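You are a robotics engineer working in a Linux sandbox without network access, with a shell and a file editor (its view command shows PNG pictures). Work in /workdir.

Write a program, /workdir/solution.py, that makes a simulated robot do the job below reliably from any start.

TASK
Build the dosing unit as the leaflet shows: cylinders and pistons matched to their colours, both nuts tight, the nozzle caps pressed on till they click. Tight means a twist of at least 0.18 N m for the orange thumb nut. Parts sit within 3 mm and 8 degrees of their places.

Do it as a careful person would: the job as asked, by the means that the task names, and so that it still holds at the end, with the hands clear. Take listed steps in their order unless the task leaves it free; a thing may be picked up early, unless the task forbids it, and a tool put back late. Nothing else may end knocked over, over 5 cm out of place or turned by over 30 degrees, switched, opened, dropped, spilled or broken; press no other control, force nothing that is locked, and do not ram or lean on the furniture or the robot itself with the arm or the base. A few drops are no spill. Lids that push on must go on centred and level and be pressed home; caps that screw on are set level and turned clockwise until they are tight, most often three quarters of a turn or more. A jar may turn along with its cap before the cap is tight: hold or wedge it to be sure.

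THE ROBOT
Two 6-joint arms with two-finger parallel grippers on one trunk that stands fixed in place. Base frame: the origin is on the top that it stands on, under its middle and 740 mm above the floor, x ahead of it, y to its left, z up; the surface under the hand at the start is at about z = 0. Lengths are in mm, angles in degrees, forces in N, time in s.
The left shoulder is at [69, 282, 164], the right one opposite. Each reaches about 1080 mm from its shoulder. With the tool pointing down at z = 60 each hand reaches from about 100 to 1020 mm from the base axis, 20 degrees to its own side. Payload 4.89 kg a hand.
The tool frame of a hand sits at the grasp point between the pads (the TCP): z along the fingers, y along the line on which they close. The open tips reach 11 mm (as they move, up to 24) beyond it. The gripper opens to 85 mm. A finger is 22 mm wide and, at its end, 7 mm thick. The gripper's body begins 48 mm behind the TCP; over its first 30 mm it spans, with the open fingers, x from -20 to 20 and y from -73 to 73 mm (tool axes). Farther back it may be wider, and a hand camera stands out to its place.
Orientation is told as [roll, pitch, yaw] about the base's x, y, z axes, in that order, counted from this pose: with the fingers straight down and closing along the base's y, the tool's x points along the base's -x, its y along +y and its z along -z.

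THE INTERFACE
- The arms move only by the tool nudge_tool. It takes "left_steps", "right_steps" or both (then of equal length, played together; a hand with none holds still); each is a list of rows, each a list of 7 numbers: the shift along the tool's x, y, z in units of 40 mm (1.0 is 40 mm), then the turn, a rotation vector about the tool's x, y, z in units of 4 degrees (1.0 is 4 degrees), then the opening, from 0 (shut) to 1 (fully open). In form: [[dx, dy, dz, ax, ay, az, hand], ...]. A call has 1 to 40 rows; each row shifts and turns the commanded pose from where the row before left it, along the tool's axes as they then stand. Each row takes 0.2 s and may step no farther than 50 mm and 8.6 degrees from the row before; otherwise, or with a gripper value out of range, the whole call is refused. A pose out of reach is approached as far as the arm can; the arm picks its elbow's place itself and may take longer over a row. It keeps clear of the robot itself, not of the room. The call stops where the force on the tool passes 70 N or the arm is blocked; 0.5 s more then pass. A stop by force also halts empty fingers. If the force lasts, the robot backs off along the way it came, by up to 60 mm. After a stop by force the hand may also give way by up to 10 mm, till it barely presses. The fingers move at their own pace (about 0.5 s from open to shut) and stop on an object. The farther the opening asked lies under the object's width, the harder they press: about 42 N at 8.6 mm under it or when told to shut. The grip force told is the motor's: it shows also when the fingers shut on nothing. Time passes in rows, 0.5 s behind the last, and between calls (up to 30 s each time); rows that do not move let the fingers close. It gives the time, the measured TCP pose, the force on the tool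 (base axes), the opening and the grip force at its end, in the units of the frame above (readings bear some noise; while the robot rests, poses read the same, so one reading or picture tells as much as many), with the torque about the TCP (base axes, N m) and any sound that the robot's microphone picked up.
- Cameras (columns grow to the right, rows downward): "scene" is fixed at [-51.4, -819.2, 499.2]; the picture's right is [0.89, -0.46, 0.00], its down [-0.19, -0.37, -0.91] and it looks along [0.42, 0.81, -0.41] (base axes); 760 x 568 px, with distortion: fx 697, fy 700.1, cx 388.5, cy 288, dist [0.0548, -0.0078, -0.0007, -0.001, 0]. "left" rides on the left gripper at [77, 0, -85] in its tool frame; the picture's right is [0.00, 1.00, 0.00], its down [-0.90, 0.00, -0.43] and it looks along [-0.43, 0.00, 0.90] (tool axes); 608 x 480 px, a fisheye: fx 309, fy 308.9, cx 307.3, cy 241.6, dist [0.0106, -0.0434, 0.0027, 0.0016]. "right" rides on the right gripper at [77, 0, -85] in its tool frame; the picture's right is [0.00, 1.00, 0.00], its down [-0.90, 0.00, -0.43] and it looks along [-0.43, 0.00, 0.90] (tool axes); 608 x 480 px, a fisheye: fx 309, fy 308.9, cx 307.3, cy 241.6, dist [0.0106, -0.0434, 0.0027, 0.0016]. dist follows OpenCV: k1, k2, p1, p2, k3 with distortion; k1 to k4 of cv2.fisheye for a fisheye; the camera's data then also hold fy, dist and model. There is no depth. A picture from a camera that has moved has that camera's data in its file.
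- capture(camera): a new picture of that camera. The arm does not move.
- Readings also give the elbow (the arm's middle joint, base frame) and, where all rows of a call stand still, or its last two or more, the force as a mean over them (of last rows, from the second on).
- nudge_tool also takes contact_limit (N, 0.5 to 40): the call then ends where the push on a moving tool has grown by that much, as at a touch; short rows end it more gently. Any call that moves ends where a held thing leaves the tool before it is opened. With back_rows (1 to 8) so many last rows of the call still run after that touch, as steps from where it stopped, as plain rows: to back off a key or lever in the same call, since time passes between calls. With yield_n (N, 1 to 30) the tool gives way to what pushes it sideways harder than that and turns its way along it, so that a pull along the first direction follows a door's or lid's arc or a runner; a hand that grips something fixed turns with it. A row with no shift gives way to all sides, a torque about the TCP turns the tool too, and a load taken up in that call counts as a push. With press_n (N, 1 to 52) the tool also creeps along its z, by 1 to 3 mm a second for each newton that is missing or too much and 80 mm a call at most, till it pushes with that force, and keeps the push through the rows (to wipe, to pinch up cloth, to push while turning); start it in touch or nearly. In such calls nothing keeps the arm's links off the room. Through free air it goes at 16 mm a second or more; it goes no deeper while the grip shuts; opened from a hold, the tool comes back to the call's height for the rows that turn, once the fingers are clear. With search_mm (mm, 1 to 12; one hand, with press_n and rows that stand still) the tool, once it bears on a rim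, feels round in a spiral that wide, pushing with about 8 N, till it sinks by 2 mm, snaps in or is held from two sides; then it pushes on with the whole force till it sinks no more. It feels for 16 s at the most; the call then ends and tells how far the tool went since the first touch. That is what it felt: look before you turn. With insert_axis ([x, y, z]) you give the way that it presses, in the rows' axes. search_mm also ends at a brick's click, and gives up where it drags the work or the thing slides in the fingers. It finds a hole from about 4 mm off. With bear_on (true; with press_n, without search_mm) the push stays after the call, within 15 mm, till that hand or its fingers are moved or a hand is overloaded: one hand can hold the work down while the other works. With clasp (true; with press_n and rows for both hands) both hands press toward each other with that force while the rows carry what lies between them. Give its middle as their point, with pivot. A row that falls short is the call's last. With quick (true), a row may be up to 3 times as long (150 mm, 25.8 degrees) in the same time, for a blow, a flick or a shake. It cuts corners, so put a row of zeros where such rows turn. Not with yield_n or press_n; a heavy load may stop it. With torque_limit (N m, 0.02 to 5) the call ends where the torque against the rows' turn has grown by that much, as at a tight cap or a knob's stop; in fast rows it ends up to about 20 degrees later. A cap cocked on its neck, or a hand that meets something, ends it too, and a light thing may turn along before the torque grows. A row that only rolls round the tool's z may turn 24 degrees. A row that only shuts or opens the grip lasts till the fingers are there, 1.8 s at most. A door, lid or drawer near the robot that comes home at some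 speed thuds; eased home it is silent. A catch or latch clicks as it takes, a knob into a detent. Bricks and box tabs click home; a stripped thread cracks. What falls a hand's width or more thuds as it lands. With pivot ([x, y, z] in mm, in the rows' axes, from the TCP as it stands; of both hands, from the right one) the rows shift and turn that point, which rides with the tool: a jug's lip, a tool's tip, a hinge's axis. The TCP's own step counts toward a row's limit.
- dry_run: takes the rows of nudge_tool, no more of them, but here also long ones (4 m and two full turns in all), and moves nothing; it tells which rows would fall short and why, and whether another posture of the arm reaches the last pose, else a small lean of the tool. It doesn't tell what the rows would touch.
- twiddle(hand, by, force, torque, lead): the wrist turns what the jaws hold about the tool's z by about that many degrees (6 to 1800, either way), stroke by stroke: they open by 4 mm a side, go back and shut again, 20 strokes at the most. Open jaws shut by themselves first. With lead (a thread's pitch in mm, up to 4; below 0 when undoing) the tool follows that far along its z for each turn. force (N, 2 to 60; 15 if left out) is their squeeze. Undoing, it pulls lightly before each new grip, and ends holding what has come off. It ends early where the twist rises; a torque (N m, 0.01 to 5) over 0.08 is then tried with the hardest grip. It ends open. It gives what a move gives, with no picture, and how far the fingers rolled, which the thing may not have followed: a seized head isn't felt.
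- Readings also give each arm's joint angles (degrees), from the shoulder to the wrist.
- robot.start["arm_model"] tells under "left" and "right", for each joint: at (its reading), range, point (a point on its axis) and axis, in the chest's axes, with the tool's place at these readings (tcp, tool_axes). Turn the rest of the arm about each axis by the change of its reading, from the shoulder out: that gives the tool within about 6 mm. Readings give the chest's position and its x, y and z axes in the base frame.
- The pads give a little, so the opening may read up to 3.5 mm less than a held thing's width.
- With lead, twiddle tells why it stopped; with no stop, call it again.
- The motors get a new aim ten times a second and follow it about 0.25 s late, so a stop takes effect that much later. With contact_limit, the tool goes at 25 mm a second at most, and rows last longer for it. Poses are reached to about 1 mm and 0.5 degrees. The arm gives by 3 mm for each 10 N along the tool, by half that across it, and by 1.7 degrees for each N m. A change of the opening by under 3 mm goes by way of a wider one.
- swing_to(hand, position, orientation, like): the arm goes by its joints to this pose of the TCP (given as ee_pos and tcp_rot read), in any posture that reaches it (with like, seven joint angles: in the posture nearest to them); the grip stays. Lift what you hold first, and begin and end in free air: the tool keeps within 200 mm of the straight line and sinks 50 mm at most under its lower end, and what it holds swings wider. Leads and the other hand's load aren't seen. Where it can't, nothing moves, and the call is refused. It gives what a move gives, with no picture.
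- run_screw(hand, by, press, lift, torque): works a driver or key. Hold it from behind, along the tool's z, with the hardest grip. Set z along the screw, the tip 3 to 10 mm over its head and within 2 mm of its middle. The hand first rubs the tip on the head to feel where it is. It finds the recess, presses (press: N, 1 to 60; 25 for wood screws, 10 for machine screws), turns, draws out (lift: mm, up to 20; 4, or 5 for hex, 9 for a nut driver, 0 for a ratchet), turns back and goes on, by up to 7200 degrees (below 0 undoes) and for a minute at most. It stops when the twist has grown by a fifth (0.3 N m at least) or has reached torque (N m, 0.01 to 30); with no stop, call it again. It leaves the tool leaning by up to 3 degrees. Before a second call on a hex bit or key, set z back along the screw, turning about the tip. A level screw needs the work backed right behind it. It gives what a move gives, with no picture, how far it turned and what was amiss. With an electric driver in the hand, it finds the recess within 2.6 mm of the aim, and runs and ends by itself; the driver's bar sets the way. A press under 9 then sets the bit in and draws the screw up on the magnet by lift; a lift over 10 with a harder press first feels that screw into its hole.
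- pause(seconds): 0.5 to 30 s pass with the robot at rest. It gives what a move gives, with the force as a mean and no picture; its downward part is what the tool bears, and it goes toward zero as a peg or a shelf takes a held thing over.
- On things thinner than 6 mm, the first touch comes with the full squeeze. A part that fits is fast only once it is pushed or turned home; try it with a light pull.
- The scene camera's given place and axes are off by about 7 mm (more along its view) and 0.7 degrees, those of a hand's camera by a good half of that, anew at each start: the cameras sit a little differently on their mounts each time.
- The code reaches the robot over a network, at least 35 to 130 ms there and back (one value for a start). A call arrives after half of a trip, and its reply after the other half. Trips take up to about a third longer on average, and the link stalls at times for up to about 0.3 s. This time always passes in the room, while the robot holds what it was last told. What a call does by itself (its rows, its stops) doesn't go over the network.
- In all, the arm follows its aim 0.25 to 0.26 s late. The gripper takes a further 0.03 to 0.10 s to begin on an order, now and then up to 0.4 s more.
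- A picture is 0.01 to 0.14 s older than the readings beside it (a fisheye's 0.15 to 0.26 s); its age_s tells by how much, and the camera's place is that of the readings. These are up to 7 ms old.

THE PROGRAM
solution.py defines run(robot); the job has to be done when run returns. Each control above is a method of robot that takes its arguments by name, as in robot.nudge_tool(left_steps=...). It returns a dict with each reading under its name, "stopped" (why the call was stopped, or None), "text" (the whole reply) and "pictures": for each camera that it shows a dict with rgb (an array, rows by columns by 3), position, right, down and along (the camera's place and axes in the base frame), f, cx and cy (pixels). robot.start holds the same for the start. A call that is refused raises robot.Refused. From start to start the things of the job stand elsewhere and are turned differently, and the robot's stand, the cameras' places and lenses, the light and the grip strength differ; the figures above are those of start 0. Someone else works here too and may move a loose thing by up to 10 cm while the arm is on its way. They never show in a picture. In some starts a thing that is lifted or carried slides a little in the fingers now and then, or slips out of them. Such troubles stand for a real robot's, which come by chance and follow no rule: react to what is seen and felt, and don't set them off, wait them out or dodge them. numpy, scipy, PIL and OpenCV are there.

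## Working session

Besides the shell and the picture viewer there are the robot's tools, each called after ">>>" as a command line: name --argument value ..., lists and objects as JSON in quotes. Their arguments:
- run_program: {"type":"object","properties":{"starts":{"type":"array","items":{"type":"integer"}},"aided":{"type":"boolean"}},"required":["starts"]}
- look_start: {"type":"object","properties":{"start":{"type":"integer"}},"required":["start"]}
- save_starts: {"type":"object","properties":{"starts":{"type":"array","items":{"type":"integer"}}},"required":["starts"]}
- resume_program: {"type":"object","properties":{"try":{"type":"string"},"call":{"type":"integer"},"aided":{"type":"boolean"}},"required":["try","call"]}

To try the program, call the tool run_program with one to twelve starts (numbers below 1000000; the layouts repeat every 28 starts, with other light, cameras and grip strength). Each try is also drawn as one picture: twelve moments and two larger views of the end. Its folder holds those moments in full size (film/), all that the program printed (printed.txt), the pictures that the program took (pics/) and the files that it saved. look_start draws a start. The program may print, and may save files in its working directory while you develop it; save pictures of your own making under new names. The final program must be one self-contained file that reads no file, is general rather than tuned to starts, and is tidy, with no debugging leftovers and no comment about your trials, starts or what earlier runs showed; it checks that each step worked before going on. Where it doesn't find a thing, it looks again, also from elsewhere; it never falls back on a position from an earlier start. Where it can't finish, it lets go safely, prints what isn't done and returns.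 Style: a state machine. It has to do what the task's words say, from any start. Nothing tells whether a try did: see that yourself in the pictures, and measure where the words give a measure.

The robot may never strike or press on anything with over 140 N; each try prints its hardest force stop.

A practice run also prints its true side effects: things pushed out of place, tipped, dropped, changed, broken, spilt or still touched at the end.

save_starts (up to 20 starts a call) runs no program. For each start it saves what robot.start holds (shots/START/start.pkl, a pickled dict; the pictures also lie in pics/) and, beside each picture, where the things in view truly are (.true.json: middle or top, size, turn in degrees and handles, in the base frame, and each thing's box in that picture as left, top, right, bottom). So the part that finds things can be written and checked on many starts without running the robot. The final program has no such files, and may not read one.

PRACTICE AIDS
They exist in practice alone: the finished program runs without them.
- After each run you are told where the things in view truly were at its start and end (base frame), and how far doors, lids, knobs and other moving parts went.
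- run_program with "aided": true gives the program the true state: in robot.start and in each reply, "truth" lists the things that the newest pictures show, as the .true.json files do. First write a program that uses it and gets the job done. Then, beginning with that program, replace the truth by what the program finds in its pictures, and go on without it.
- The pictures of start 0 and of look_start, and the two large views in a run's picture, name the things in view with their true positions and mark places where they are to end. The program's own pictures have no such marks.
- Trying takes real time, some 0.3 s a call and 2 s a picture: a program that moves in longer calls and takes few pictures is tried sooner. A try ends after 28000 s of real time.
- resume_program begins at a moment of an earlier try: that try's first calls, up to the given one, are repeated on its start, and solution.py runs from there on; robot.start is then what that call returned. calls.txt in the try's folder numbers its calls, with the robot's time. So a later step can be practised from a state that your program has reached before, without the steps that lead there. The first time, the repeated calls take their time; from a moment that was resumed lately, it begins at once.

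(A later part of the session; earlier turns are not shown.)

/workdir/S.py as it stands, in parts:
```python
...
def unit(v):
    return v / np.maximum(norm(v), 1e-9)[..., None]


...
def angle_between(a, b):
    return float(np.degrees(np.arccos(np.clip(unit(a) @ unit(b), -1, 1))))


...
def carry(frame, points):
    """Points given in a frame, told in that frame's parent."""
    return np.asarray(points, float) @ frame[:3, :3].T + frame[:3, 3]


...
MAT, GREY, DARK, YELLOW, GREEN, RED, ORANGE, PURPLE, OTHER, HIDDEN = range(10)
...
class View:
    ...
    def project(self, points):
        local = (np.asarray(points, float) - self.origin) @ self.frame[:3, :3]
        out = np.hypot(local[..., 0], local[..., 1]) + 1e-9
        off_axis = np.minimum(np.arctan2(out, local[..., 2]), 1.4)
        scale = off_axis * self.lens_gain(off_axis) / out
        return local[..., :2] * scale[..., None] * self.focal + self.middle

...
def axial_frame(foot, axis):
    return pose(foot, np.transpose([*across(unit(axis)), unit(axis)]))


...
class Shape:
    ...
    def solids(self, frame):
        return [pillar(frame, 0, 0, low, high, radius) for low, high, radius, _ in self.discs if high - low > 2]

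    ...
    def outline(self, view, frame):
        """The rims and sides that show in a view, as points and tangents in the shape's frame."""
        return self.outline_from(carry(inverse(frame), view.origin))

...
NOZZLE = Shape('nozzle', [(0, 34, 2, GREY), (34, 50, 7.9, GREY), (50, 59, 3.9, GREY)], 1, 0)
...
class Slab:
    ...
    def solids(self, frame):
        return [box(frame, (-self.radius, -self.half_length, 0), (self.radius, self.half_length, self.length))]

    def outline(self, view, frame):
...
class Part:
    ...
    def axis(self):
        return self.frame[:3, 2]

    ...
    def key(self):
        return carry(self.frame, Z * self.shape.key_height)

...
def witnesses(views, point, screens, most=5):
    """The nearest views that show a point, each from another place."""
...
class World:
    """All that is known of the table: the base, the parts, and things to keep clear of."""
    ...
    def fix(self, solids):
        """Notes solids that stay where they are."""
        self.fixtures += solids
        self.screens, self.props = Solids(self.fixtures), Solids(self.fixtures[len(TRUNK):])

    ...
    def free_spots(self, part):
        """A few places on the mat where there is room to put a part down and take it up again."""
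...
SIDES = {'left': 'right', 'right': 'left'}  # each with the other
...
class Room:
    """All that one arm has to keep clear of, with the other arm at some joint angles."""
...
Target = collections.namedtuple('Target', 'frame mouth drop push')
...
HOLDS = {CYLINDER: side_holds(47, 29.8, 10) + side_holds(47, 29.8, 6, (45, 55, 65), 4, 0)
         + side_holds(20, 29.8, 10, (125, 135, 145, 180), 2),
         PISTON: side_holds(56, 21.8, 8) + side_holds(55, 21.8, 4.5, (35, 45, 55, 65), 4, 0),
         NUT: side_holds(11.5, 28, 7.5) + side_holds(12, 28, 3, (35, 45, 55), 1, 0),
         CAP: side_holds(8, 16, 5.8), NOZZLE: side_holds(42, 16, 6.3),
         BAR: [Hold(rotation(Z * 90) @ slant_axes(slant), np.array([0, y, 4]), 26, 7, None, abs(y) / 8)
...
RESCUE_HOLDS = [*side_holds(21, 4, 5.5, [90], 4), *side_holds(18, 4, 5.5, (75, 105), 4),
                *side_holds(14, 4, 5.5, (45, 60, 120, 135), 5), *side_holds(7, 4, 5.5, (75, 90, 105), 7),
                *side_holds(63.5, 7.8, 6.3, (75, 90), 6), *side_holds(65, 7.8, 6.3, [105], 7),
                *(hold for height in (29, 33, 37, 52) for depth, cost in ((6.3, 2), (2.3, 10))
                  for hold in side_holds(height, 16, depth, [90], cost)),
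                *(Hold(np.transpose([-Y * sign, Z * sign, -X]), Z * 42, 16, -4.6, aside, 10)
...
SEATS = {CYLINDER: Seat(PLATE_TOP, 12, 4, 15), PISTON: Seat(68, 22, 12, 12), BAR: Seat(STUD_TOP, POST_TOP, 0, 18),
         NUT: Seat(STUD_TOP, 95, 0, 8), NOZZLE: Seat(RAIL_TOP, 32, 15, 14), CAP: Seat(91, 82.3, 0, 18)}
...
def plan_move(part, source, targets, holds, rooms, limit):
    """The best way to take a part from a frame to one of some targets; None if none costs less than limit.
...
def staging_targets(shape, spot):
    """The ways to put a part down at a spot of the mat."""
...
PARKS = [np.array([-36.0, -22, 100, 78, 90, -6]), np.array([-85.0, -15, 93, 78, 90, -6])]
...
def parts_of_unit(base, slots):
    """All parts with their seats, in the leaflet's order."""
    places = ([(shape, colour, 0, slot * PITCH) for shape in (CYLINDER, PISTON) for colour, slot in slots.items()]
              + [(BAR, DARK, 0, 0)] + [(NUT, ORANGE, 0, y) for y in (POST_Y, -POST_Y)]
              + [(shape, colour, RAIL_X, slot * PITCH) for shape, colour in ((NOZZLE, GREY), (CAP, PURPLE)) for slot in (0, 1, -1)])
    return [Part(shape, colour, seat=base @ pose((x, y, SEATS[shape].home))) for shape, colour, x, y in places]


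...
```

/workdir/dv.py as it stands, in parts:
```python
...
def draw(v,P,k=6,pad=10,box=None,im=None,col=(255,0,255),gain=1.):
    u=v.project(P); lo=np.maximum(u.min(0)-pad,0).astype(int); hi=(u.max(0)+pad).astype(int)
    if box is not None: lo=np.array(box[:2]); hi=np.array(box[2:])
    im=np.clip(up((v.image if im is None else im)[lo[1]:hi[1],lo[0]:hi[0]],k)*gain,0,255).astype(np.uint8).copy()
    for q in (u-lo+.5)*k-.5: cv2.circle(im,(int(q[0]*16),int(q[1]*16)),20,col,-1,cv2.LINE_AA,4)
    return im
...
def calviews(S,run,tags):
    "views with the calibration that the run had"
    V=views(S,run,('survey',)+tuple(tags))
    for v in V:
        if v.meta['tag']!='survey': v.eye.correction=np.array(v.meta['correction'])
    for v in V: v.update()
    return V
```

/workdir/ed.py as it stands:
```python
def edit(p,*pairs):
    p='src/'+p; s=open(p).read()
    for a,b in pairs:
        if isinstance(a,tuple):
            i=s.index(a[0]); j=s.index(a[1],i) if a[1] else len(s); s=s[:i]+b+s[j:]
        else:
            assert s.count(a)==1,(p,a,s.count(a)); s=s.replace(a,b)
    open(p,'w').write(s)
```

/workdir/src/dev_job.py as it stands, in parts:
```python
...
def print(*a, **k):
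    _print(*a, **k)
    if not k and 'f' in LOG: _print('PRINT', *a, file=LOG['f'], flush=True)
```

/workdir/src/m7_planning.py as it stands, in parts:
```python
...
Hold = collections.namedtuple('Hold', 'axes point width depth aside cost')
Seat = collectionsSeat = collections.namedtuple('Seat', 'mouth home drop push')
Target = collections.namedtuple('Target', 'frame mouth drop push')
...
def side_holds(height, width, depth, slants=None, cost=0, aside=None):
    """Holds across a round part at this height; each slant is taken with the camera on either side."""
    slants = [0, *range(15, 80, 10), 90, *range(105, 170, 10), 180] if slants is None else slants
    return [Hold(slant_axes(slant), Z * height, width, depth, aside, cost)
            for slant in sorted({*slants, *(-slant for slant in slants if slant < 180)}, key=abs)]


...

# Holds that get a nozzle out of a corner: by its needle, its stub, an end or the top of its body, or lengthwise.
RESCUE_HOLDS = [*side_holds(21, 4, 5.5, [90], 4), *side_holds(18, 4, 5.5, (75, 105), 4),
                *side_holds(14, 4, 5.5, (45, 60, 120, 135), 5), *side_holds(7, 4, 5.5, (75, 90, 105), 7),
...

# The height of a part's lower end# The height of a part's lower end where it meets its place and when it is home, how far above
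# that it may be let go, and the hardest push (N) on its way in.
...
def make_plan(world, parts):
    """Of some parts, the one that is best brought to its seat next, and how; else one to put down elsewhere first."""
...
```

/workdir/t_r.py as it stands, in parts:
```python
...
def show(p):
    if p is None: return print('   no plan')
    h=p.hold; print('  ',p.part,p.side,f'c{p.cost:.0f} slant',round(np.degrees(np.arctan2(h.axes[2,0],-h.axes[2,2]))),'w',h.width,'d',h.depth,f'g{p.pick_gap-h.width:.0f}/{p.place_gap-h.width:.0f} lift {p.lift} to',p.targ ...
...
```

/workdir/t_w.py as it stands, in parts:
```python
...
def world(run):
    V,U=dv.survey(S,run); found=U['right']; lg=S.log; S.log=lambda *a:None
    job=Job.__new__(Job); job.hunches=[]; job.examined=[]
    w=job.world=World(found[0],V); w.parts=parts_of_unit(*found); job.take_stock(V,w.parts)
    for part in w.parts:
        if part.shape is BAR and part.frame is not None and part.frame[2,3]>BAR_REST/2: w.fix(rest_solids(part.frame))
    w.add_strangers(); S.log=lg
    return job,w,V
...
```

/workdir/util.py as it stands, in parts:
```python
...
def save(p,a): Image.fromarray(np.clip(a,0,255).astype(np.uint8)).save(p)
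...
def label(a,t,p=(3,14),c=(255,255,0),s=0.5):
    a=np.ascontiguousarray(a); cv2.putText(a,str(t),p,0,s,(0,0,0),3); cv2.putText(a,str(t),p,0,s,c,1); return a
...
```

```bash
cd /workdir && cat src/m3_shapes.py; cat src/dev_job.py build.py
```

```text
# ---------------------------------------------------------------- the parts' shapes

PAINT, OUTSIDE = 10, 11  # in a shape's portrait: its own colour, and what lies round it


def axial_frame(foot, axis):
    return pose(foot, np.transpose([*across(unit(axis)), unit(axis)]))


def box(frame, low, high):
    """A solid: its frame at its middle, its half sizes, and whether it is round."""
    low, high = np.array(low, float), np.array(high, float)
    return frame @ pose((low + high) / 2), (high - low) / 2, False


def pillar(frame, x, y, low, high, radius):
    return frame @ pose((x, y, (low + high) / 2)), np.array([radius, radius, (high - low) / 2]), True


def pierce(starts, ways, radius):
    """How far rays go till they enter and leave an endless cylinder round z."""
    square = (ways[..., :2] ** 2).sum(-1) + 1e-12
    nearest = -(starts[..., :2] * ways[..., :2]).sum(-1) / square
    room = nearest ** 2 - ((starts[..., :2] ** 2).sum(-1) - radius ** 2) / square
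    half = np.sign(room) * np.sqrt(np.abs(room))
    return nearest - half, nearest + half


class Solids:
    """Boxes and cylinders to keep clear of."""

    def __init__(self, solids):
        frames, self.halves, self.round = (np.array(column) for column in zip(*solids))
        self.middles, self.axes = frames[:, None, :3, 3], frames[:, :3, :3]

    def distances(self, points, which=slice(None)):
        local = np.abs((points - self.middles[which]) @ self.axes[which])
        is_round = self.round[which, None]
        local[..., 0] = np.where(is_round, np.hypot(local[..., 0], local[..., 1]), local[..., 0])
        beyond = local - self.halves[which, None]
        beyond[..., 1] = np.where(is_round, -1e3, beyond[..., 1])
        return np.sqrt((np.maximum(beyond, 0) ** 2).sum(-1)) + np.minimum(beyond.max(-1), 0)

    def nearest(self, points):
        """Each of many points' distance from the nearest solid."""
        return np.concatenate([self.distances(some).min(0) for some in np.array_split(points, 1 + len(points) // 1000)])

    def clearance(self, spheres, enough=20.0):
        """The smallest gap between some spheres and the solids, up to a gap that is enough."""
        middle = spheres[:, :3].mean(0)
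        size = (norm(spheres[:, :3] - middle) + spheres[:, 3]).max()
        near = self.distances(middle[None])[:, 0] < size + enough
        return min(enough, (self.distances(spheres[:, :3], near) - spheres[:, 3]).min()) if near.any() else enough

    def cast(self, origin, rays):
        """How far each ray from a point goes till it meets a solid; inf if it meets none."""
        depth = np.full(len(rays), np.inf)
        for middle, axes, half, is_round in zip(self.middles[:, 0], self.axes, self.halves, self.round):
            room = norm(middle - origin) ** 2 - half @ half
            near = np.flatnonzero(rays @ (middle - origin) > (np.sqrt(room) if room > 0 else -np.inf))
            start, ways = (origin - middle) @ axes, rays[near] @ axes + 1e-9
            ends = (-half - start) / ways, (half - start) / ways
            enter, leave = np.minimum(*ends).max(1), np.maximum(*ends).min(1)
            if is_round:
                first, last = pierce(start, ways, half[0])
                enter, leave = np.maximum(enter, first), np.minimum(leave, last)
            depth[near] = np.minimum(depth[near], np.where((enter < leave) & (enter > 0), enter, np.inf))
        return depth

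    def hide(self, point, eye):
        """Whether a solid stands between a point and an eye."""
        return self.cast(eye, unit(point - eye)[None])[0] < norm(point - eye) - 6


class Shape:
    """A round part as a stack of discs (from, to, radius, label), counted from its lower end."""

    def __init__(self, name, discs, key, lying, face_rings=()):
        self.name, self.discs, self.face_rings = name, np.array(discs, float), face_rings
        self.length = self.discs[-1, 1]
        low, high, self.radius, _ = self.discs[key]
        self.key_height = (low + high) / 2  # the middle of the disc that it is known and held by
        self.telling = [key] if self.discs[key, 3] == PAINT else range(len(discs))  # discs that must show
        self.lying = lying  # how steeply its axis rises when it lies on its side
        self.portraits, self.sketches = ([np.array(column) for column in zip(*map(draw, range(0, 181, 10)))]
                                         for draw in (self.portrait, self.sketch))
        self.spheres = np.concatenate([beads(Z * (low + inset), Z * (high - inset), 1.25 * radius, 4)
                                       for low, high, radius, _ in self.discs if high - low > 2
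                                       for inset in [min(0.7 * radius, (high - low) / 2)]])

    def solids(self, frame):
        return [pillar(frame, 0, 0, low, high, radius) for low, high, radius, _ in self.discs if high - low > 2]

    def cast(self, starts, ways, shrink=0.0):
        """How far each ray goes to the shape's skin (inf if it misses), and the disc it meets."""
        low, high, radius = (self.discs[:, k, None] for k in range(3))
        first, last = pierce(starts, ways, radius - shrink)
        rise = ways[:, 2] + 1e-9
        ends = (low + shrink - starts[:, 2]) / rise, (high - shrink - starts[:, 2]) / rise
        enter, leave = np.maximum(first, np.minimum(*ends)), np.minimum(last, np.maximum(*ends))
        enter = np.where((enter < leave) & (leave > 0), enter, np.inf)
        return enter.min(0), enter.argmin(0)

    def portrait(self, angle):
        """Points that show from this angle to the axis, the labels that they should bear, and their discs."""
        toward = rotation(Y * angle) @ Z
        side = np.arange(-45, 45.1, 0.5)
        grid = lattice(side, side)
        starts = Z * self.length / 2 + grid @ [Y, np.cross(toward, Y)] + 100 * toward
        depth, disc = self.cast(starts, np.tile(-toward, (len(starts), 1)))
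        hit = np.isfinite(depth).reshape(len(side), -1)
        gap, nearest = ndimage.distance_transform_edt(~hit, 0.5, return_indices=True)
        depth = depth.reshape(hit.shape)[tuple(nearest)].ravel()
        points = starts - depth[:, None] * toward
        labels = self.discs[disc, 3].astype(int)
        for height, radius, label in self.face_rings:
            labels[(np.abs(points[:, 2] - height) < 0.01) & (norm(points[:, :2]) < radius)] = label
        labels[~hit.ravel()] = OUTSIDE
        mirroring = (labels == GREY) & (np.abs(points[:, 1]) > 0.6 * self.discs[disc, 2])
        inside = np.flatnonzero(ndimage.binary_erosion(hit).ravel() & ~mirroring)
        weight = 1 / np.sqrt(np.bincount(disc[inside])[disc[inside]])
        picks = np.searchsorted(np.cumsum(weight) / weight.sum(), (np.arange(64) + 0.5) / 64)
        outside = np.flatnonzero((gap > 1.5) & (gap < 3.6))
        chosen = np.r_[inside[picks], outside[np.linspace(0, len(outside) - 1, 40).astype(int)]]
        return points[chosen] - Z * self.key_height, labels[chosen], np.where(hit.ravel(), disc, -1)[chosen]

    def sketch(self, angle):
        """Points and tangents of the outline that shows from this angle to the axis."""
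        points, tangents = self.outline_from(Z * self.key_height + 250 * rotation(Y * angle) @ Z)
        picks = np.linspace(0, len(points) - 1, 60).astype(int)
        return points[picks] - Z * self.key_height, tangents[picks]

    def outline(self, view, frame):
        """The rims and sides that show in a view, as points and tangents in the shape's frame."""
        return self.outline_from(carry(inverse(frame), view.origin))

    def outline_from(self, eye):
        rims = {(height, radius) for low, high, radius, _ in self.discs for height in (low, high)}
        points, tangents = [], []
        for height, radius in sorted(rims) + [ring[:2] for ring in self.face_rings]:
            rim, outward = circle(Z * height, Z, radius, int(8 + 2 * radius))
            points.append(rim)
            tangents.append(np.cross(Z, outward))
        for low, high, radius, _ in self.discs:
            if norm(eye[:2]) > 1.5 * radius:
                graze = np.degrees(np.arccos(radius / norm(eye[:2])))
                heights = np.arange(low + 1.5, high - 1, 2.0)[:, None]
                for turn in (graze, -graze):
                    points.append(radius * heading(bearing(eye) + turn) + heights * Z)
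                    tangents.append(np.tile(Z, (len(heights), 1)))
        points, tangents = np.concatenate(points), np.concatenate(tangents)
        shows = np.isinf(self.cast(points, unit(eye - points), 0.1)[0])
        return points[shows], tangents[shows]

    def rest_height(self, axes):
        """The height of the key point over a floor that the shape touches."""
        rise = axes[..., 2, None]
        ends = self.discs[:, :2].ravel() - self.key_height
        return (np.repeat(self.discs[:, 2], 2) * np.sqrt(np.clip(1 - rise ** 2, 0, 1)) - ends * rise).max(-1)


CYLINDER = Shape('cylinder', [(0, 1.5, 13.5, GREY), (1.5, 28.3, 14.9, GREY), (28.3, 50, 14.9, PAINT),
                              (50, 55.8, 14.9, GREY)], 2, 0, [(55.8, 6.5, GREY)])
PISTON = Shape('piston', [(0, 1.5, 4.5, GREY), (1.5, 47, 5.9, GREY), (47, 64.2, 10.9, PAINT), (64.2, 70.3, 3.5, GREY)],
               2, 6.2)
NUT = Shape('nut', [(0, 5.6, 8, GREY), (5.6, 17.8, 13.3, PAINT)], 1, 0, [(17.8, 8.1, GREY), (17.8, 3.1, GREY)])
NOZZLE = Shape('nozzle', [(0, 34, 2, GREY), (34, 50, 7.9, GREY), (50, 59, 3.9, GREY)], 1, 0)
CAP = Shape('cap', [(0, 0.8, 7, PAINT), (0.8, 14.8, 7.8, PAINT), (14.8, 16, 6.4, PAINT)], 1, 0, [(0, 4, DARK)])


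class Slab:
    """A dark block with holes (x, y, radius): it lies along its frame's y, with its underside at z = 0."""

    def __init__(self, name, half_width, half_length, thickness, holes):
        self.name, self.radius, self.half_length, self.length, self.holes = name, half_width, half_length, thickness, holes
        self.key_height = thickness / 2
        self.spheres = np.concatenate([beads((x, 5 - half_length, self.key_height), (x, half_length - 5, self.key_height), 7, 23)
                                       for x in (6 - half_width, half_width - 6)])

    def solids(self, frame):
        return [box(frame, (-self.radius, -self.half_length, 0), (self.radius, self.half_length, self.length))]

    def outline(self, view, frame):
        eye = carry(inverse(frame), view.origin)
        points, tangents = [], []
        for outward, along, half, span in ((X, Y, self.radius, self.half_length - 7), (Y, X, self.half_length, self.radius - 4)):
            steps = np.linspace(-span, span, max(12, int(span / 3)))[:, None]
            for side in (outward, -outward):
                height = 0.3 if eye @ side > half else self.length - 0.3
                points.append(side * half + steps * along + height * Z)
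                tangents.append(np.tile(along, (len(steps), 1)))
        for x, y, radius in self.holes:
            rim, outward = circle(np.array([x, y, self.length]), Z, radius, 16)
            points.append(rim)
            tangents.append(np.cross(Z, outward))
        return np.concatenate(points), np.concatenate(tangents)


BAR = Slab('drive bar', 13, 112, 8, [(0, -POST_Y, 4.2), (0, -PITCH, 6), (0, 0, 6), (0, PITCH, 6), (0, POST_Y, 4.2)])
RACK = Slab('rack', 42, 70, 28, [])
BAR_REST = 12.0  # the height at which the bar lies at first


class Part:
    """A part of the unit. Its frame is None while nobody knows where it is."""

    def __init__(self, shape, colour, frame=None, seat=None):
        self.shape, self.colour, self.frame, self.seat = shape, colour, frame, seat
        self.seated, self.tries = False, 0
        self.doubtful = False  # whether its frame rests on a weak match
        self.cramped = False  # whether it has to be moved before the unit grows up beside it
        self.near_seat = False  # whether it has been lowered toward its seat
        self.failures = []  # the sides and tool poses at which a try with it has failed
        self.bumps = []  # solids where the fingers met something on their way to it

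    def __str__(self):
        return f'{COLOUR_NAMES[self.colour]} {self.shape.name}' if self.colour in COLOUR_NAMES else self.shape.name

    @property
    def painted(self):
        return self.colour not in (GREY, DARK)

    @property
    def axis(self):
        return self.frame[:3, 2]

    @property
    def rise(self):
        return round(90 - angle_between(self.axis, Z), 1)

    @property
    def key(self):
        return carry(self.frame, Z * self.shape.key_height)

    @property
    def summit(self):
        """A point just over the part's key point."""
        return self.key + Z * min(self.shape.radius, self.shape.length)

    @property
    def solids(self):
        return [] if self.frame is None else self.shape.solids(self.frame)


DEV = dict(state='', job=None, n=0, pics=0)
def _wrap_state(name):
    f = getattr(Job, name)
    def g(self):
        DEV['state'], DEV['job'] = name, self
        r = self.arms['left'].readings; t = time.process_time()
        try:
            out = f(self)
        except Setback as e:
            log(f'!! SETBACK in {name}: {e}'); raise
        finally:
            if time.process_time() - t > 8: log(f'   ({name} took {time.process_time() - t:.0f}s cpu)')
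        if name == 'survey':
            log('base', self.world.base[:3, 3], bearing(self.world.base[:3, 0]), 'wall', self.world.wall, 'strangers', len(self.world.strangers))
            for p in self.world.parts: log('  ', p, None if p.frame is None else (p.key, p.axis))
        if name == 'choose' and out == self.approach:
            p = self.plan; h = p.hold
            log(f'== t{r["t"]:.0f} call {DEV["n"]} {p.part} {p.part.key} {p.side} c{p.cost:.0f} slant', 'F' if h.depth < 0 else 'N' if h.width < 5 else round(np.degrees(np.arctan2(h.axes[2, 0], -h.axes[2, 2]))), f'g{p.pick_gap - h.width:.0f}/{p.place_gap - h.width:.0f} lift {p.lift} to', p.target.frame[:3, 3])
        if name in ('find', 'recover', 'finish'): log(f'** {name} done t{r["t"]:.0f} call {DEV["n"]}')
        return out
    g.__name__ = name
    setattr(Job, name, g)
for _n in [n for n, f in vars(Job).items() if callable(f) and f.__code__.co_argcount == 1 and n not in ('run', 'make_way') and not n.startswith('_')]: _wrap_state(_n)
_call = Arm.call
def _dev_call(self, control, **kw):
    s = _call(self, control, **kw); DEV['n'] += 1; r = self.readings
    if 'calls' not in LOG: LOG['calls'] = open('moves.txt', 'w')
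    print(DEV['n'], DEV['state'], control, self.side, len(kw.get(self.side + '_steps', [])), 't', r['t'], r[self.side + '_ee_pos'], r[self.side + '_tcp_rot'], 'F', r[self.side + '_force'], 'M', r[self.side + '_wrist_torque'], 'gap', self.gap, r[self.side + '_grasp_force'], self.heard, s or '', file=LOG['calls'], flush=True)
    if control == 'twiddle' or (s and (DEV['state'] != 'insert' or 'as much as was asked' not in s)): log('   ', DEV['n'], control, s and s[:110], r[self.side + '_ee_pos'], self.gap, self.heard)
    if control == 'twiddle': print(r['text'], file=LOG['calls'])
    return s
Arm.call = _dev_call
def _dev_look(self):
    r = self.robot.capture(camera=self.side); DEV['n'] += 1; DEV['pics'] += 1
    job = DEV['job']; plan = job.plan
    if 'meta' not in LOG: LOG['meta'] = open('meta.jsonl', 'w')
    L = lambda a: None if a is None else np.round(a, 4).tolist()
    m = dict(tag=DEV['state'], call=DEV['n'], side=self.side, tool=self.tool.tolist(), gap=self.gap, t=self.readings['t'], truth=r.get('truth'), correction=L(self.eye.correction), grip=L(job.grip))
    if plan: m.update(part=job.world.parts.index(plan.part), name=str(plan.part), frame=L(plan.part.frame), target=L(plan.target.frame), point=L(plan.hold.point), haxes=L(plan.hold.axes), width=plan.hold.width, lift=float(plan.lift),
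                      parts=[(L(p.frame), bool(p.seated)) for p in job.world.parts])
    print(json.dumps(m), file=LOG['meta'], flush=True)
    return View(self.eye, r['pictures'][self.side], self.tool, self.gap)
Arm.look = _dev_look
_print = print
def print(*a, **k):
    _print(*a, **k)
    if not k and 'f' in LOG: _print('PRINT', *a, file=LOG['f'], flush=True)
import sys,glob,re
mods=sorted(glob.glob('src/m*.py'))
def text(extra=(),dev=True):
    s=''.join(open(f).read() for f in mods+list(extra))
    if not dev: s=''.join(l for l in s.splitlines(True) if '# DEV' not in l)
    return s
if __name__=='__main__':
    a=sys.argv[1:]
    if a and a[0]=='final': open('solution.py','w').write(text(dev=False))
    elif a and a[0]=='lib': open('S.py','w').write(text(['src/dev_log.py']))
    else: open('solution.py','w').write(text(['src/dev_log.py']+a))
```

```bash
cd /workdir && python3 build.py lib && cat > t_e8.py <<'EOF'
import t_w
from t_r import *
job,w,V=t_w.world('021_start2805')
p=[p for p in w.parts if p.shape is NOZZLE and p.frame is not None and p.axis[2]>.5][0]; print(p.key,p.axis); p.cramped=True
w.mat.views=None
pickle.dump((w.base,w.fixtures,w.strangers,w.wall,w.mat,[(p.colour,p.seat) for p in w.parts]),open('/tmp/w_021_start2805.pkl','wb'))
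pickle.dump([q.frame for q in w.parts],open('/tmp/f2805.pkl','wb'))
print(w.free_spots(p))
print(w.base)
EOF
timeout 500 python3 t_e8.py; ls runs/021_start2805; grep -n "nozzle" runs/021_start2805/printed.txt | head -30
```

```text
[455.21 -83.9   38.79] [-0.42  0.08  0.9 ]
[array([195., 275.]), array([420., 245.]), array([195., -70.])]
[[  1.    -0.     0.   425.03]
 [  0.     1.     0.   -60.03]
 [  0.     0.     1.     0.  ]
 [  0.     0.     0.     1.  ]]
calls.txt
film
film.png
log.txt
meta.jsonl
moves.txt
pics
printed.txt
solution.py
1:no grip was found for the nozzle
2:no grip was found for the nozzle
```

```bash
cd /workdir && cat > t_e9.py <<'EOF'
from t_r import *
def load():
    w=World.__new__(World); w.base,w.fixtures,w.strangers,w.wall,w.mat,cs=pickle.load(open('/tmp/w_021_start2805.pkl','rb'))
    w.parts=parts_of_unit(w.base,{YELLOW:-1,GREEN:0,RED:1})
    for p,fr,(c,seat) in zip(w.parts,pickle.load(open('/tmp/f2805.pkl','rb')),cs): p.frame,p.colour,p.seat=fr,c,seat
    w.fix([]); return w
if __name__=='__main__':
    w=load()
    p=[p for p in w.parts if p.shape is NOZZLE and p.frame is not None and p.axis[2]>.5][0]; p.cramped=True
    for q in w.parts: print(q, None if q.frame is None else (q.key.round(),q.axis.round(2)))
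    import time
    for spot in w.free_spots(p):
        for t in staging_targets(NOZZLE,spot):
            rooms=[(0,PARKS[0],Room(s,w.solids(p),PARKS[0])) for s in SIDES]
            seat=SEATS[NOZZLE]
            a=plan_move(p,t.frame,[Target(p.seat,seat.mouth,seat.drop,seat.push)],HOLDS[NOZZLE],rooms,100)
            b=plan_move(p,p.frame,[t],HOLDS[NOZZLE]+RESCUE_HOLDS,rooms,200)
            print(spot,t.frame[:3,2].round(1)); show(a); show(b)
EOF
timeout 500 python3 t_e9.py; cat runs/021_start2805/log.txt | cut -c1-170 | tail -50
```

```text
yellow cylinder (array([336., 334.,  39.]), array([ 0., -0.,  1.]))
green cylinder (array([385., 132.,  39.]), array([0., 0., 1.]))
red cylinder (array([322., 130.,  39.]), array([ 0., -0.,  1.]))
yellow piston (array([ 210., -132.,   56.]), array([0., 0., 1.]))
green piston (array([ 286., -175.,   56.]), array([ 0., -0.,  1.]))
red piston (array([ 324., -128.,   56.]), array([ 0., -0.,  1.]))
drive bar (array([240.,  52.,  16.]), array([-0.,  0.,  1.]))
nut (array([316., 205.,  12.]), array([ 0., -0.,  1.]))
nut (array([532., 276.,  12.]), array([0., 0., 1.]))
nozzle (array([ 279., -360.,    8.]), array([1.  , 0.03, 0.  ]))
nozzle (array([ 470., -317.,    8.]), array([-0.6, -0.8,  0. ]))
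nozzle (array([455., -84.,  39.]), array([-0.42,  0.08,  0.9 ]))
cap (array([ 225., -262.,    8.]), array([ 0., -0.,  1.]))
cap (array([ 234., -188.,    8.]), array([0., 0., 1.]))
cap (array([ 161., -189.,    8.]), array([0., 0., 1.]))
[195. 275.] [1. 0. 0.]
   nozzle left c15 slant -45 w 16 d 6.3 g14/8 lift 15.0 to [ 357.04 -114.04   32.  ] [0. 0. 1.]
   no plan
[195. 275.] [0. 1. 0.]
   no plan
   no plan
[195. 275.] [-1.  0.  0.]
   no plan
   no plan
[195. 275.] [-0. -1.  0.]
   nozzle left c16 slant -45 w 16 d 6.3 g14/8 lift 15.0 to [ 357.04 -114.04   32.  ] [0. 0. 1.]
   no plan
[420. 245.] [1. 0. 0.]
   nozzle left c15 slant -45 w 16 d 6.3 g14/8 lift 15.0 to [ 357.04 -114.04   32.  ] [0. 0. 1.]
   no plan
[420. 245.] [0. 1. 0.]
   nozzle left c16 slant -45 w 16 d 6.3 g14/8 lift 15.0 to [ 357.04 -114.04   32.  ] [0. 0. 1.]
   no plan
[420. 245.] [-1.  0.  0.]
   nozzle right c17 slant 65 w 16 d 6.3 g14/8 lift 12.0 to [ 357.04 -114.04   32.  ] [0. 0. 1.]
   no plan
[420. 245.] [-0. -1.  0.]
   nozzle left c16 slant -55 w 16 d 6.3 g14/8 lift 15.0 to [ 357.04 -114.04   32.  ] [0. 0. 1.]
   no plan
[195. -70.] [1. 0. 0.]
   nozzle left c28 slant -45 w 16 d 6.3 g8/8 lift 15.0 to [ 357.04 -114.04   32.  ] [0. 0. 1.]
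   no plan
[195. -70.] [0. 1. 0.]
   nozzle right c16 slant -45 w 16 d 6.3 g14/8 lift 15.0 to [ 357.04 -114.04   32.  ] [0. 0. 1.]
   no plan
[195. -70.] [-1.  0.  0.]
   nozzle right c17 slant 55 w 16 d 6.3 g14/8 lift 15.0 to [ 357.04 -114.04   32.  ] [0. 0. 1.]
   no plan
[195. -70.] [-0. -1.  0.]
   nozzle left c19 slant -65 w 16 d 6.3 g14/8 lift 12.0 to [ 357.04 -114.04   32.  ] [0. 0. 1.]
   no plan
   lead green piston 1.17 [ 286.46 -175.05   55.6 ] [ 0. -0.  1.]
   lead red piston 1.1 [ 323.93 -127.85   55.6 ] [ 0. -0.  1.]
      bar lead 12.0 0.92 0.79 [240.11  51.73  15.53]
      bar lead 0 0.89 0.45 [240.37  51.83   8.45]
   lead drive bar 1.01 [240.11  51.73  15.53] [-0.  0.  1.]
   lead nut 1.14 [315.55 205.24  11.7 ] [ 0. -0.  1.]
   lead nut 1.04 [531.77 275.71  11.7 ] [0. 0. 1.]
   lead cap 1.1 [ 225.42 -262.01    7.8 ] [ 0. -0.  1.]
   lead cap 1.1 [ 234.25 -187.79    7.8 ] [0. 0. 1.]
   lead cap 1.07 [ 161.1  -188.86    7.8 ] [0. 0. 1.]
   lead nozzle 0.97 [ 278.58 -359.84    7.9 ] [1.   0.03 0.  ]
   lead nozzle 0.93 [ 469.99 -317.24    7.9 ] [-0.6 -0.8  0. ]
   lead nozzle 0.88 [455.21 -83.9   38.79] [-0.42  0.08  0.9 ]
   (survey took 84s cpu)
base [425.03 -60.03   0.  ] 0.010682436145986992 wall 744.0 strangers 14
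   yellow cylinder (array([336.23, 334.29,  39.15]), array([ 0., -0.,  1.]))
   green cylinder (array([384.58, 131.78,  39.15]), array([0., 0., 1.]))
   red cylinder (array([321.5 , 129.84,  39.15]), array([ 0., -0.,  1.]))
   yellow piston (array([ 210.44, -131.54,   55.6 ]), array([0., 0., 1.]))
   green piston (array([ 286.46, -175.05,   55.6 ]), array([ 0., -0.,  1.]))
   red piston (array([ 323.93, -127.85,   55.6 ]), array([ 0., -0.,  1.]))
   drive bar (array([240.11,  51.73,  15.53]), array([-0.,  0.,  1.]))
   nut (array([315.55, 205.24,  11.7 ]), array([ 0., -0.,  1.]))
   nut (array([531.77, 275.71,  11.7 ]), array([0., 0., 1.]))
   nozzle (array([ 278.58, -359.84,    7.9 ]), array([1.  , 0.03, 0.  ]))
   nozzle (array([ 469.99, -317.24,    7.9 ]), array([-0.6, -0.8,  0. ]))
   nozzle (array([455.21, -83.9 ,  38.79]), array([-0.42,  0.08,  0.9 ]))
   cap (array([ 225.42, -262.01,    7.8 ]), array([ 0., -0.,  1.]))
   cap (array([ 234.25, -187.79,    7.8 ]), array([0., 0., 1.]))
   cap (array([ 161.1 , -188.86,    7.8 ]), array([0., 0., 1.]))
PRINT no grip was found for the nozzle
   (choose took 13s cpu)
   lead nozzle 0.68 [371.19  20.62  31.55] [0.7  0.03 0.72]
   lead nozzle 0.61 [ 423.63 -294.26   32.3 ] [0.54 0.4  0.74]
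   lead nozzle 0.58 [ 420.32 -251.59   30.83] [0.68 0.22 0.7 ]
   lead nozzle 0.52 [ 428.35 -246.87   35.55] [0.5  0.29 0.82]
   lead nozzle 0.5 [467.95 -72.66  24.55] [ 0.2  -0.82  0.54]
   lead nozzle 0.37 [373.09  20.46  36.1 ] [-0.58  0.82  0.  ]
   lead nozzle 0.33 [466.37 -71.43  17.03] [-0.41  0.11 -0.9 ]
   lead nozzle 0.32 [442.1   37.26  39.13] [ 0.4  -0.1   0.91]
   lead nozzle 0.28 [472.75 -78.98  40.08] [ 0.32 -0.14  0.94]
   lead nozzle 0.24 [ 418.54 -180.29   12.08] [-0.85 -0.08 -0.51]
** find done t149 call 57
   lead nozzle 1.14 [456.09 -86.86  37.34] [-0.39  0.31  0.87]
** find done t165 call 63
== t165 call 63 nozzle [456.09 -86.86  37.34] right c18 slant 75 g14/8 lift 3.0 to [420.  287.    7.9]
recheck nozzle 0.26 [454.99 -85.27  38.86] [-0.36  0.23  0.9 ]
   other 1.04 [451.61 -83.28  42.03] [ 0.01 -0.02  1.  ]
PRINT no grip was found for the nozzle
   (choose took 13s cpu)
```

```bash
cd /workdir && python3 - <<'EOF'
from ed import edit
edit('m7_planning.py',
("""# Holds that get a nozzle out of a corner: by its needle, its stub, an end or the top of its body, or lengthwise.
RESCUE_HOLDS = [*side_holds(21, 4, 5.5, [90], 4),""","""# Holds that get a nozzle out of a corner: with the fingertips, by its needle, its stub, an end or the top of its body,
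# or lengthwise.
RESCUE_HOLDS = [*side_holds(42, 16, 3.5, (45, 55, 65, 115, 125, 135), 2, 0),
                *side_holds(21, 4, 5.5, [90], 4),"""),
("Seat = collectionsSeat = collections.namedtuple","Seat = collections.namedtuple"),
("# The height of a part's lower end# The height of a part's lower end where","# The height of a part's lower end where"))
EOF
python3 build.py lib; cat > t_e10.py <<'EOF'
from t_e9 import *
import time
w=load()
p=[p for p in w.parts if p.shape is NOZZLE and p.frame is not None and p.axis[2]>.5][0]; p.cramped=True
t=time.time(); show(make_plan(w,[p])); print(time.time()-t)
for key,ax in (((456.09,-86.86,37.34),(-.39,.31,.87)),((451.61,-83.28,42.03),(0.01,-.02,1)),((454.99,-85.27,38.86),(-.36,.23,.9))):
    p.frame=axial_frame(np.array(key)-42*unit(np.array(ax)),np.array(ax)); t=time.time(); show(make_plan(w,[p])); print(time.time()-t)
EOF
timeout 500 python3 t_e10.py; grep -c . runs/021_start2805/meta.jsonl; python3 - <<'EOF'
import json
for m in map(json.loads,open('/workdir/runs/021_start2805/meta.jsonl')):
    if m['call']>36: print(m['tag'],m['call'],m['side'],[round(r[3]) for r in m['tool'][:3]],[ (t.get('middle'),t.get('turn')) for t in (m['truth'] or []) if 'nozzle' in t.get('name','') and 440<t.get('middle',[0])[0]<465 and t['middle'][1]>-100])
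EOF
```

```text
   nozzle right c20 slant 55 w 16 d 3.5 g14/8 lift 3.0 to [ 195.  -112.     7.9] [0. 1. 0.]
6.337949991226196
   nozzle right c19 slant 75 w 7.8 d 6.3 g14/8 lift 3.0 to [420.  287.    7.9] [-0. -1.  0.]
6.575299024581909
   nozzle right c22 slant -45 w 16 d 3.5 g14/8 lift 3.0 to [ 195.  -112.     7.9] [0. 1. 0.]
7.2444748878479
   nozzle right c18 slant 55 w 16 d 3.5 g14/8 lift 3.0 to [ 195.  -112.     7.9] [0. 1. 0.]
6.267090559005737
29
survey 37 right [210, -150, 331] []
survey 39 right [419, -60, 240] []
survey 41 right [417, -59, 149] []
survey 43 right [409, -58, 140] []
survey 45 right [418, -59, 151] []
survey 47 right [338, -59, 191] []
survey 49 right [338, -59, 329] []
find 52 right [505, -134, 129] []
find 54 right [504, -35, 129] []
find 57 left [504, -35, 128] []
find 59 left [371, -23, 130] []
find 61 left [372, 66, 130] []
find 63 left [417, 20, 199] []
hover 66 right [454, -85, 125] []
```

```bash
cd /workdir && cat t_p.py; cat dv.py; ls runs/021_start2805/pics | tail -20; grep -n "nozzle" runs/021_start2805/log.txt | tail -12 | cut -c1-200; python3 - <<'EOF'
import json
m=[m for m in map(json.loads,open('/workdir/runs/021_start2805/meta.jsonl'))][-1]
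print([t for t in m['truth'] if 'ozzle' in json.dumps(t)][:3])
EOF
```

```text
import sys,glob,os,json
from util import *
# montage of pictures of a run: t_p.py run scale crop(x0,y0,x1,y1|-) calls...
d=glob.glob('runs/'+sys.argv[1]+'*')[0]; k=float(sys.argv[2]); box=None if sys.argv[3]=='-' else list(map(int,sys.argv[3].split(',')))
M=[json.loads(l) for l in open(d+'/meta.jsonl')]
fs=sorted((f for f in glob.glob(d+'/pics/*.png') if not os.path.basename(f).startswith('000_')), key=lambda f:int(os.path.basename(f).split('_')[0]))
F={m['call']:(f,m) for f,m in zip(fs,M)}; ims=[]
for c in map(int,sys.argv[4:]):
    f,m=F[min(F,key=lambda n:abs(n-c))]; im=load(f)
    if box: im=im[box[1]:box[3],box[0]:box[2]]
    im=cv2.resize(im,None,fx=k,fy=k,interpolation=cv2.INTER_CUBIC); ims.append(label(im.copy(),f'{m["call"]} {m["tag"]}',s=.5))
n=max(1,min(len(ims),1300//ims[0].shape[1]))
while len(ims)%n: ims.append(ims[0]*0)
save('v/p.png',np.vstack([np.hstack(ims[i:i+n]) for i in range(0,len(ims),n)]))
from util import *
PAL=np.array([[70,110,150],[190,190,190],[20,20,20],[255,230,0],[0,200,0],[255,0,0],[255,130,0],[170,0,255],[0,255,255],[90,60,60]],np.uint8)
import importlib, sys
def views(S, run, tags=None):
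    "rebuilds the views of a run with module S"
    d=glob.glob(f'runs/{run}*')[0]
    fs=sorted((f for f in glob.glob(d+'/pics/*.png') if not os.path.basename(f).startswith('000_')), key=lambda f:int(os.path.basename(f).split('_')[0]))
    M=[json.loads(l) for l in open(d+'/meta.jsonl')]
    eyes={'left':S.Eye(),'right':S.Eye()}; out=[]
    for f,m in zip(fs,M):
        if tags and m['tag'] not in tags: continue
        p=json.load(open(f[:-3]+'json')); p['rgb']=load(f)
        v=S.View(eyes[m['side']],p,np.array(m['tool']),m['gap']); v.meta=m; v.side=m['side']; v.rgb=p['rgb']; out.append(v)
    for v in out: v.update()
    return out
def oldviews(S):
    "views of the early start-0 runs, calibrated"
    eyes={'left':S.Eye(),'right':S.Eye()}
    def get(n,run='009'):
        D=pickle.load(open(glob.glob(f'runs/{run}*/{n}.pkl')[0],'rb')); s=list(D['pictures'])[0]; d=D['read']
        T=S.pose(d[s+'_ee_pos'],S.Rotation.from_euler('xyz',d[s+'_tcp_rot'],degrees=True).as_matrix()@S.TOOL_DOWN)
        v=S.View(eyes[s],D['pictures'][s],T,d[s+'_finger_gap']); v.side=s; return v
    get('g07','007'); get('g16','007')
    S.calibrate(eyes['right'],[get('g%02d'%i,'007') for i in range(6)]); S.calibrate(eyes['left'],[get('g%02d'%i,'007') for i in (10,11,12,15,13)]+[get('cyly_t'),get('cylg_h')])
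    return get
def draw(v,P,k=6,pad=10,box=None,im=None,col=(255,0,255),gain=1.):
    u=v.project(P); lo=np.maximum(u.min(0)-pad,0).astype(int); hi=(u.max(0)+pad).astype(int)
    if box is not None: lo=np.array(box[:2]); hi=np.array(box[2:])
    im=np.clip(up((v.image if im is None else im)[lo[1]:hi[1],lo[0]:hi[0]],k)*gain,0,255).astype(np.uint8).copy()
    for q in (u-lo+.5)*k-.5: cv2.circle(im,(int(q[0]*16),int(q[1]*16)),20,col,-1,cv2.LINE_AA,4)
    return im
KN={'pump cylinder':'CYLINDER','piston':'PISTON','orange thumb nut':'NUT','purple nozzle cap':'CAP','filling nozzle':'NOZZLE'}
def survey(S,run):
    V=views(S,run,('survey','ring')); pr=S.log; S.log=lambda *a:None; U={}
    for side in ('left','right'):
        W=[v for v in V if v.side==side and v.meta['tag'] in ('survey','ring')]; U[side]=S.calibrate(W[0].eye,W)
    S.log=pr
    for v in V: v.update()
    return V,U
def truth(S,V):
    T={(t['name'],tuple(t['centre'])):t for v in V for t in v.meta['truth']}; out=[]
    for t in T.values():
        k=[b for a,b in KN.items() if t['name'].endswith(a)]
        if not k: continue
        sh=getattr(S,k[0]); col=getattr(S,t['name'].split()[0].upper(),S.GREY)
        ax=S.rotation(S.Z*t['yaw'])@S.rotation(S.X*t['tilt'])@S.Z
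        out.append((sh,col,np.array(t['centre'])-ax*sh.length/2,ax))
    return out
SH=dict(cylinder='CYLINDER',piston='PISTON',bar='BAR',nut='NUT',nozzle='NOZZLE',cap='CAP')
def part_of(S,m):
    w=m['name'].split(); sh=getattr(S,SH[w[-1]]); col={'bar':S.DARK,'nut':S.ORANGE,'nozzle':S.GREY,'cap':S.PURPLE}.get(w[-1]) or getattr(S,w[0].upper())
    return S.Part(sh,col,None if m['frame'] is None else np.array(m['frame']))
def calviews(S,run,tags):
    "views with the calibration that the run had"
    V=views(S,run,('survey',)+tuple(tags))
    for v in V:
        if v.meta['tag']!='survey': v.eye.correction=np.array(v.meta['correction'])
    for v in V: v.update()
    return V
058_right.json
058_right.png
060_right.json
060_right.png
063_right.json
063_right.png
067_right.json
067_right.png
070_right.json
070_right.png
074_left.json
074_left.png
076_left.json
076_left.png
079_left.json
079_left.png
081_left.json
081_left.png
085_right.json
085_right.png
41:   lead nozzle 0.58 [ 420.32 -251.59   30.83] [0.68 0.22 0.7 ]
42:   lead nozzle 0.52 [ 428.35 -246.87   35.55] [0.5  0.29 0.82]
43:   lead nozzle 0.5 [467.95 -72.66  24.55] [ 0.2  -0.82  0.54]
44:   lead nozzle 0.37 [373.09  20.46  36.1 ] [-0.58  0.82  0.  ]
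45:   lead nozzle 0.33 [466.37 -71.43  17.03] [-0.41  0.11 -0.9 ]
46:   lead nozzle 0.32 [442.1   37.26  39.13] [ 0.4  -0.1   0.91]
47:   lead nozzle 0.28 [472.75 -78.98  40.08] [ 0.32 -0.14  0.94]
48:   lead nozzle 0.24 [ 418.54 -180.29   12.08] [-0.85 -0.08 -0.51]
50:   lead nozzle 1.14 [456.09 -86.86  37.34] [-0.39  0.31  0.87]
52:== t165 call 63 nozzle [456.09 -86.86  37.34] right c18 slant 75 g14/8 lift 3.0 to [420.  287.    7.9]
53:recheck nozzle 0.26 [454.99 -85.27  38.86] [-0.36  0.23  0.9 ]
55:PRINT no grip was found for the nozzle
[{'name': 'filling nozzle', 'centre': [461.0, -85.0, 27.0], 'size': [16.0, 16.0, 59.0], 'yaw': -62.0, 'tilt': 25, 'foot_top_z': [-4.0, 59.0]}, {'name': 'filling nozzle', 'centre': [266.0, -360.0, 8.0], 'size': [16.0, 16.0, 59.0], 'yaw': 92.0, 'tilt': 90, 'foot_top_z': [0.0, 16.0]}, {'name': 'filling nozzle', 'centre': [477.0, -307.0, 8.0], 'size': [16.0, 16.0, 59.0], 'yaw': -38.0, 'tilt': 90, 'foot_top_z': [0.0, 16.0]}]
```

```bash
cd /workdir && cat > t_e11.py <<'EOF'
import S,dv
from t_e9 import *
from util import *
w=load_=None
import t_e9
w=t_e9.load()
V=dv.calviews(S,'021_start2805',('find','hover'))
p=[p for p in w.parts if p.shape is NOZZLE and p.frame is not None and p.axis[2]>.5][0]
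ims=[]
W=[v for v in V if v.meta['tag']!='survey']+witnesses([v for v in V if v.meta['tag']=='survey'],p.summit,w.screens)
for v in W:
    u=v.project(p.key).astype(int)
    box=(max(0,u[0]-45),max(0,u[1]-45),max(0,u[0]-45)+90,max(0,u[1]-45)+90)
    pts,_=NOZZLE.outline(v,p.frame)
    im=dv.draw(v,carry(p.frame,pts)[::2],k=3,box=box,gain=1.3); 
    im=cv2.copyMakeBorder(im,0,270-im.shape[0],0,270-im.shape[1],0)
    ims.append(label(im,f"{v.meta['call']} {angle_between(v.origin-p.key,p.axis):.0f}",s=.5))
while len(ims)%4: ims.append(ims[0]*0)
save('v/p.png',np.vstack([np.hstack(ims[i:i+4]) for i in range(0,len(ims),4)]))
EOF
timeout 500 python3 t_e11.py
```

```text
(no output)
```

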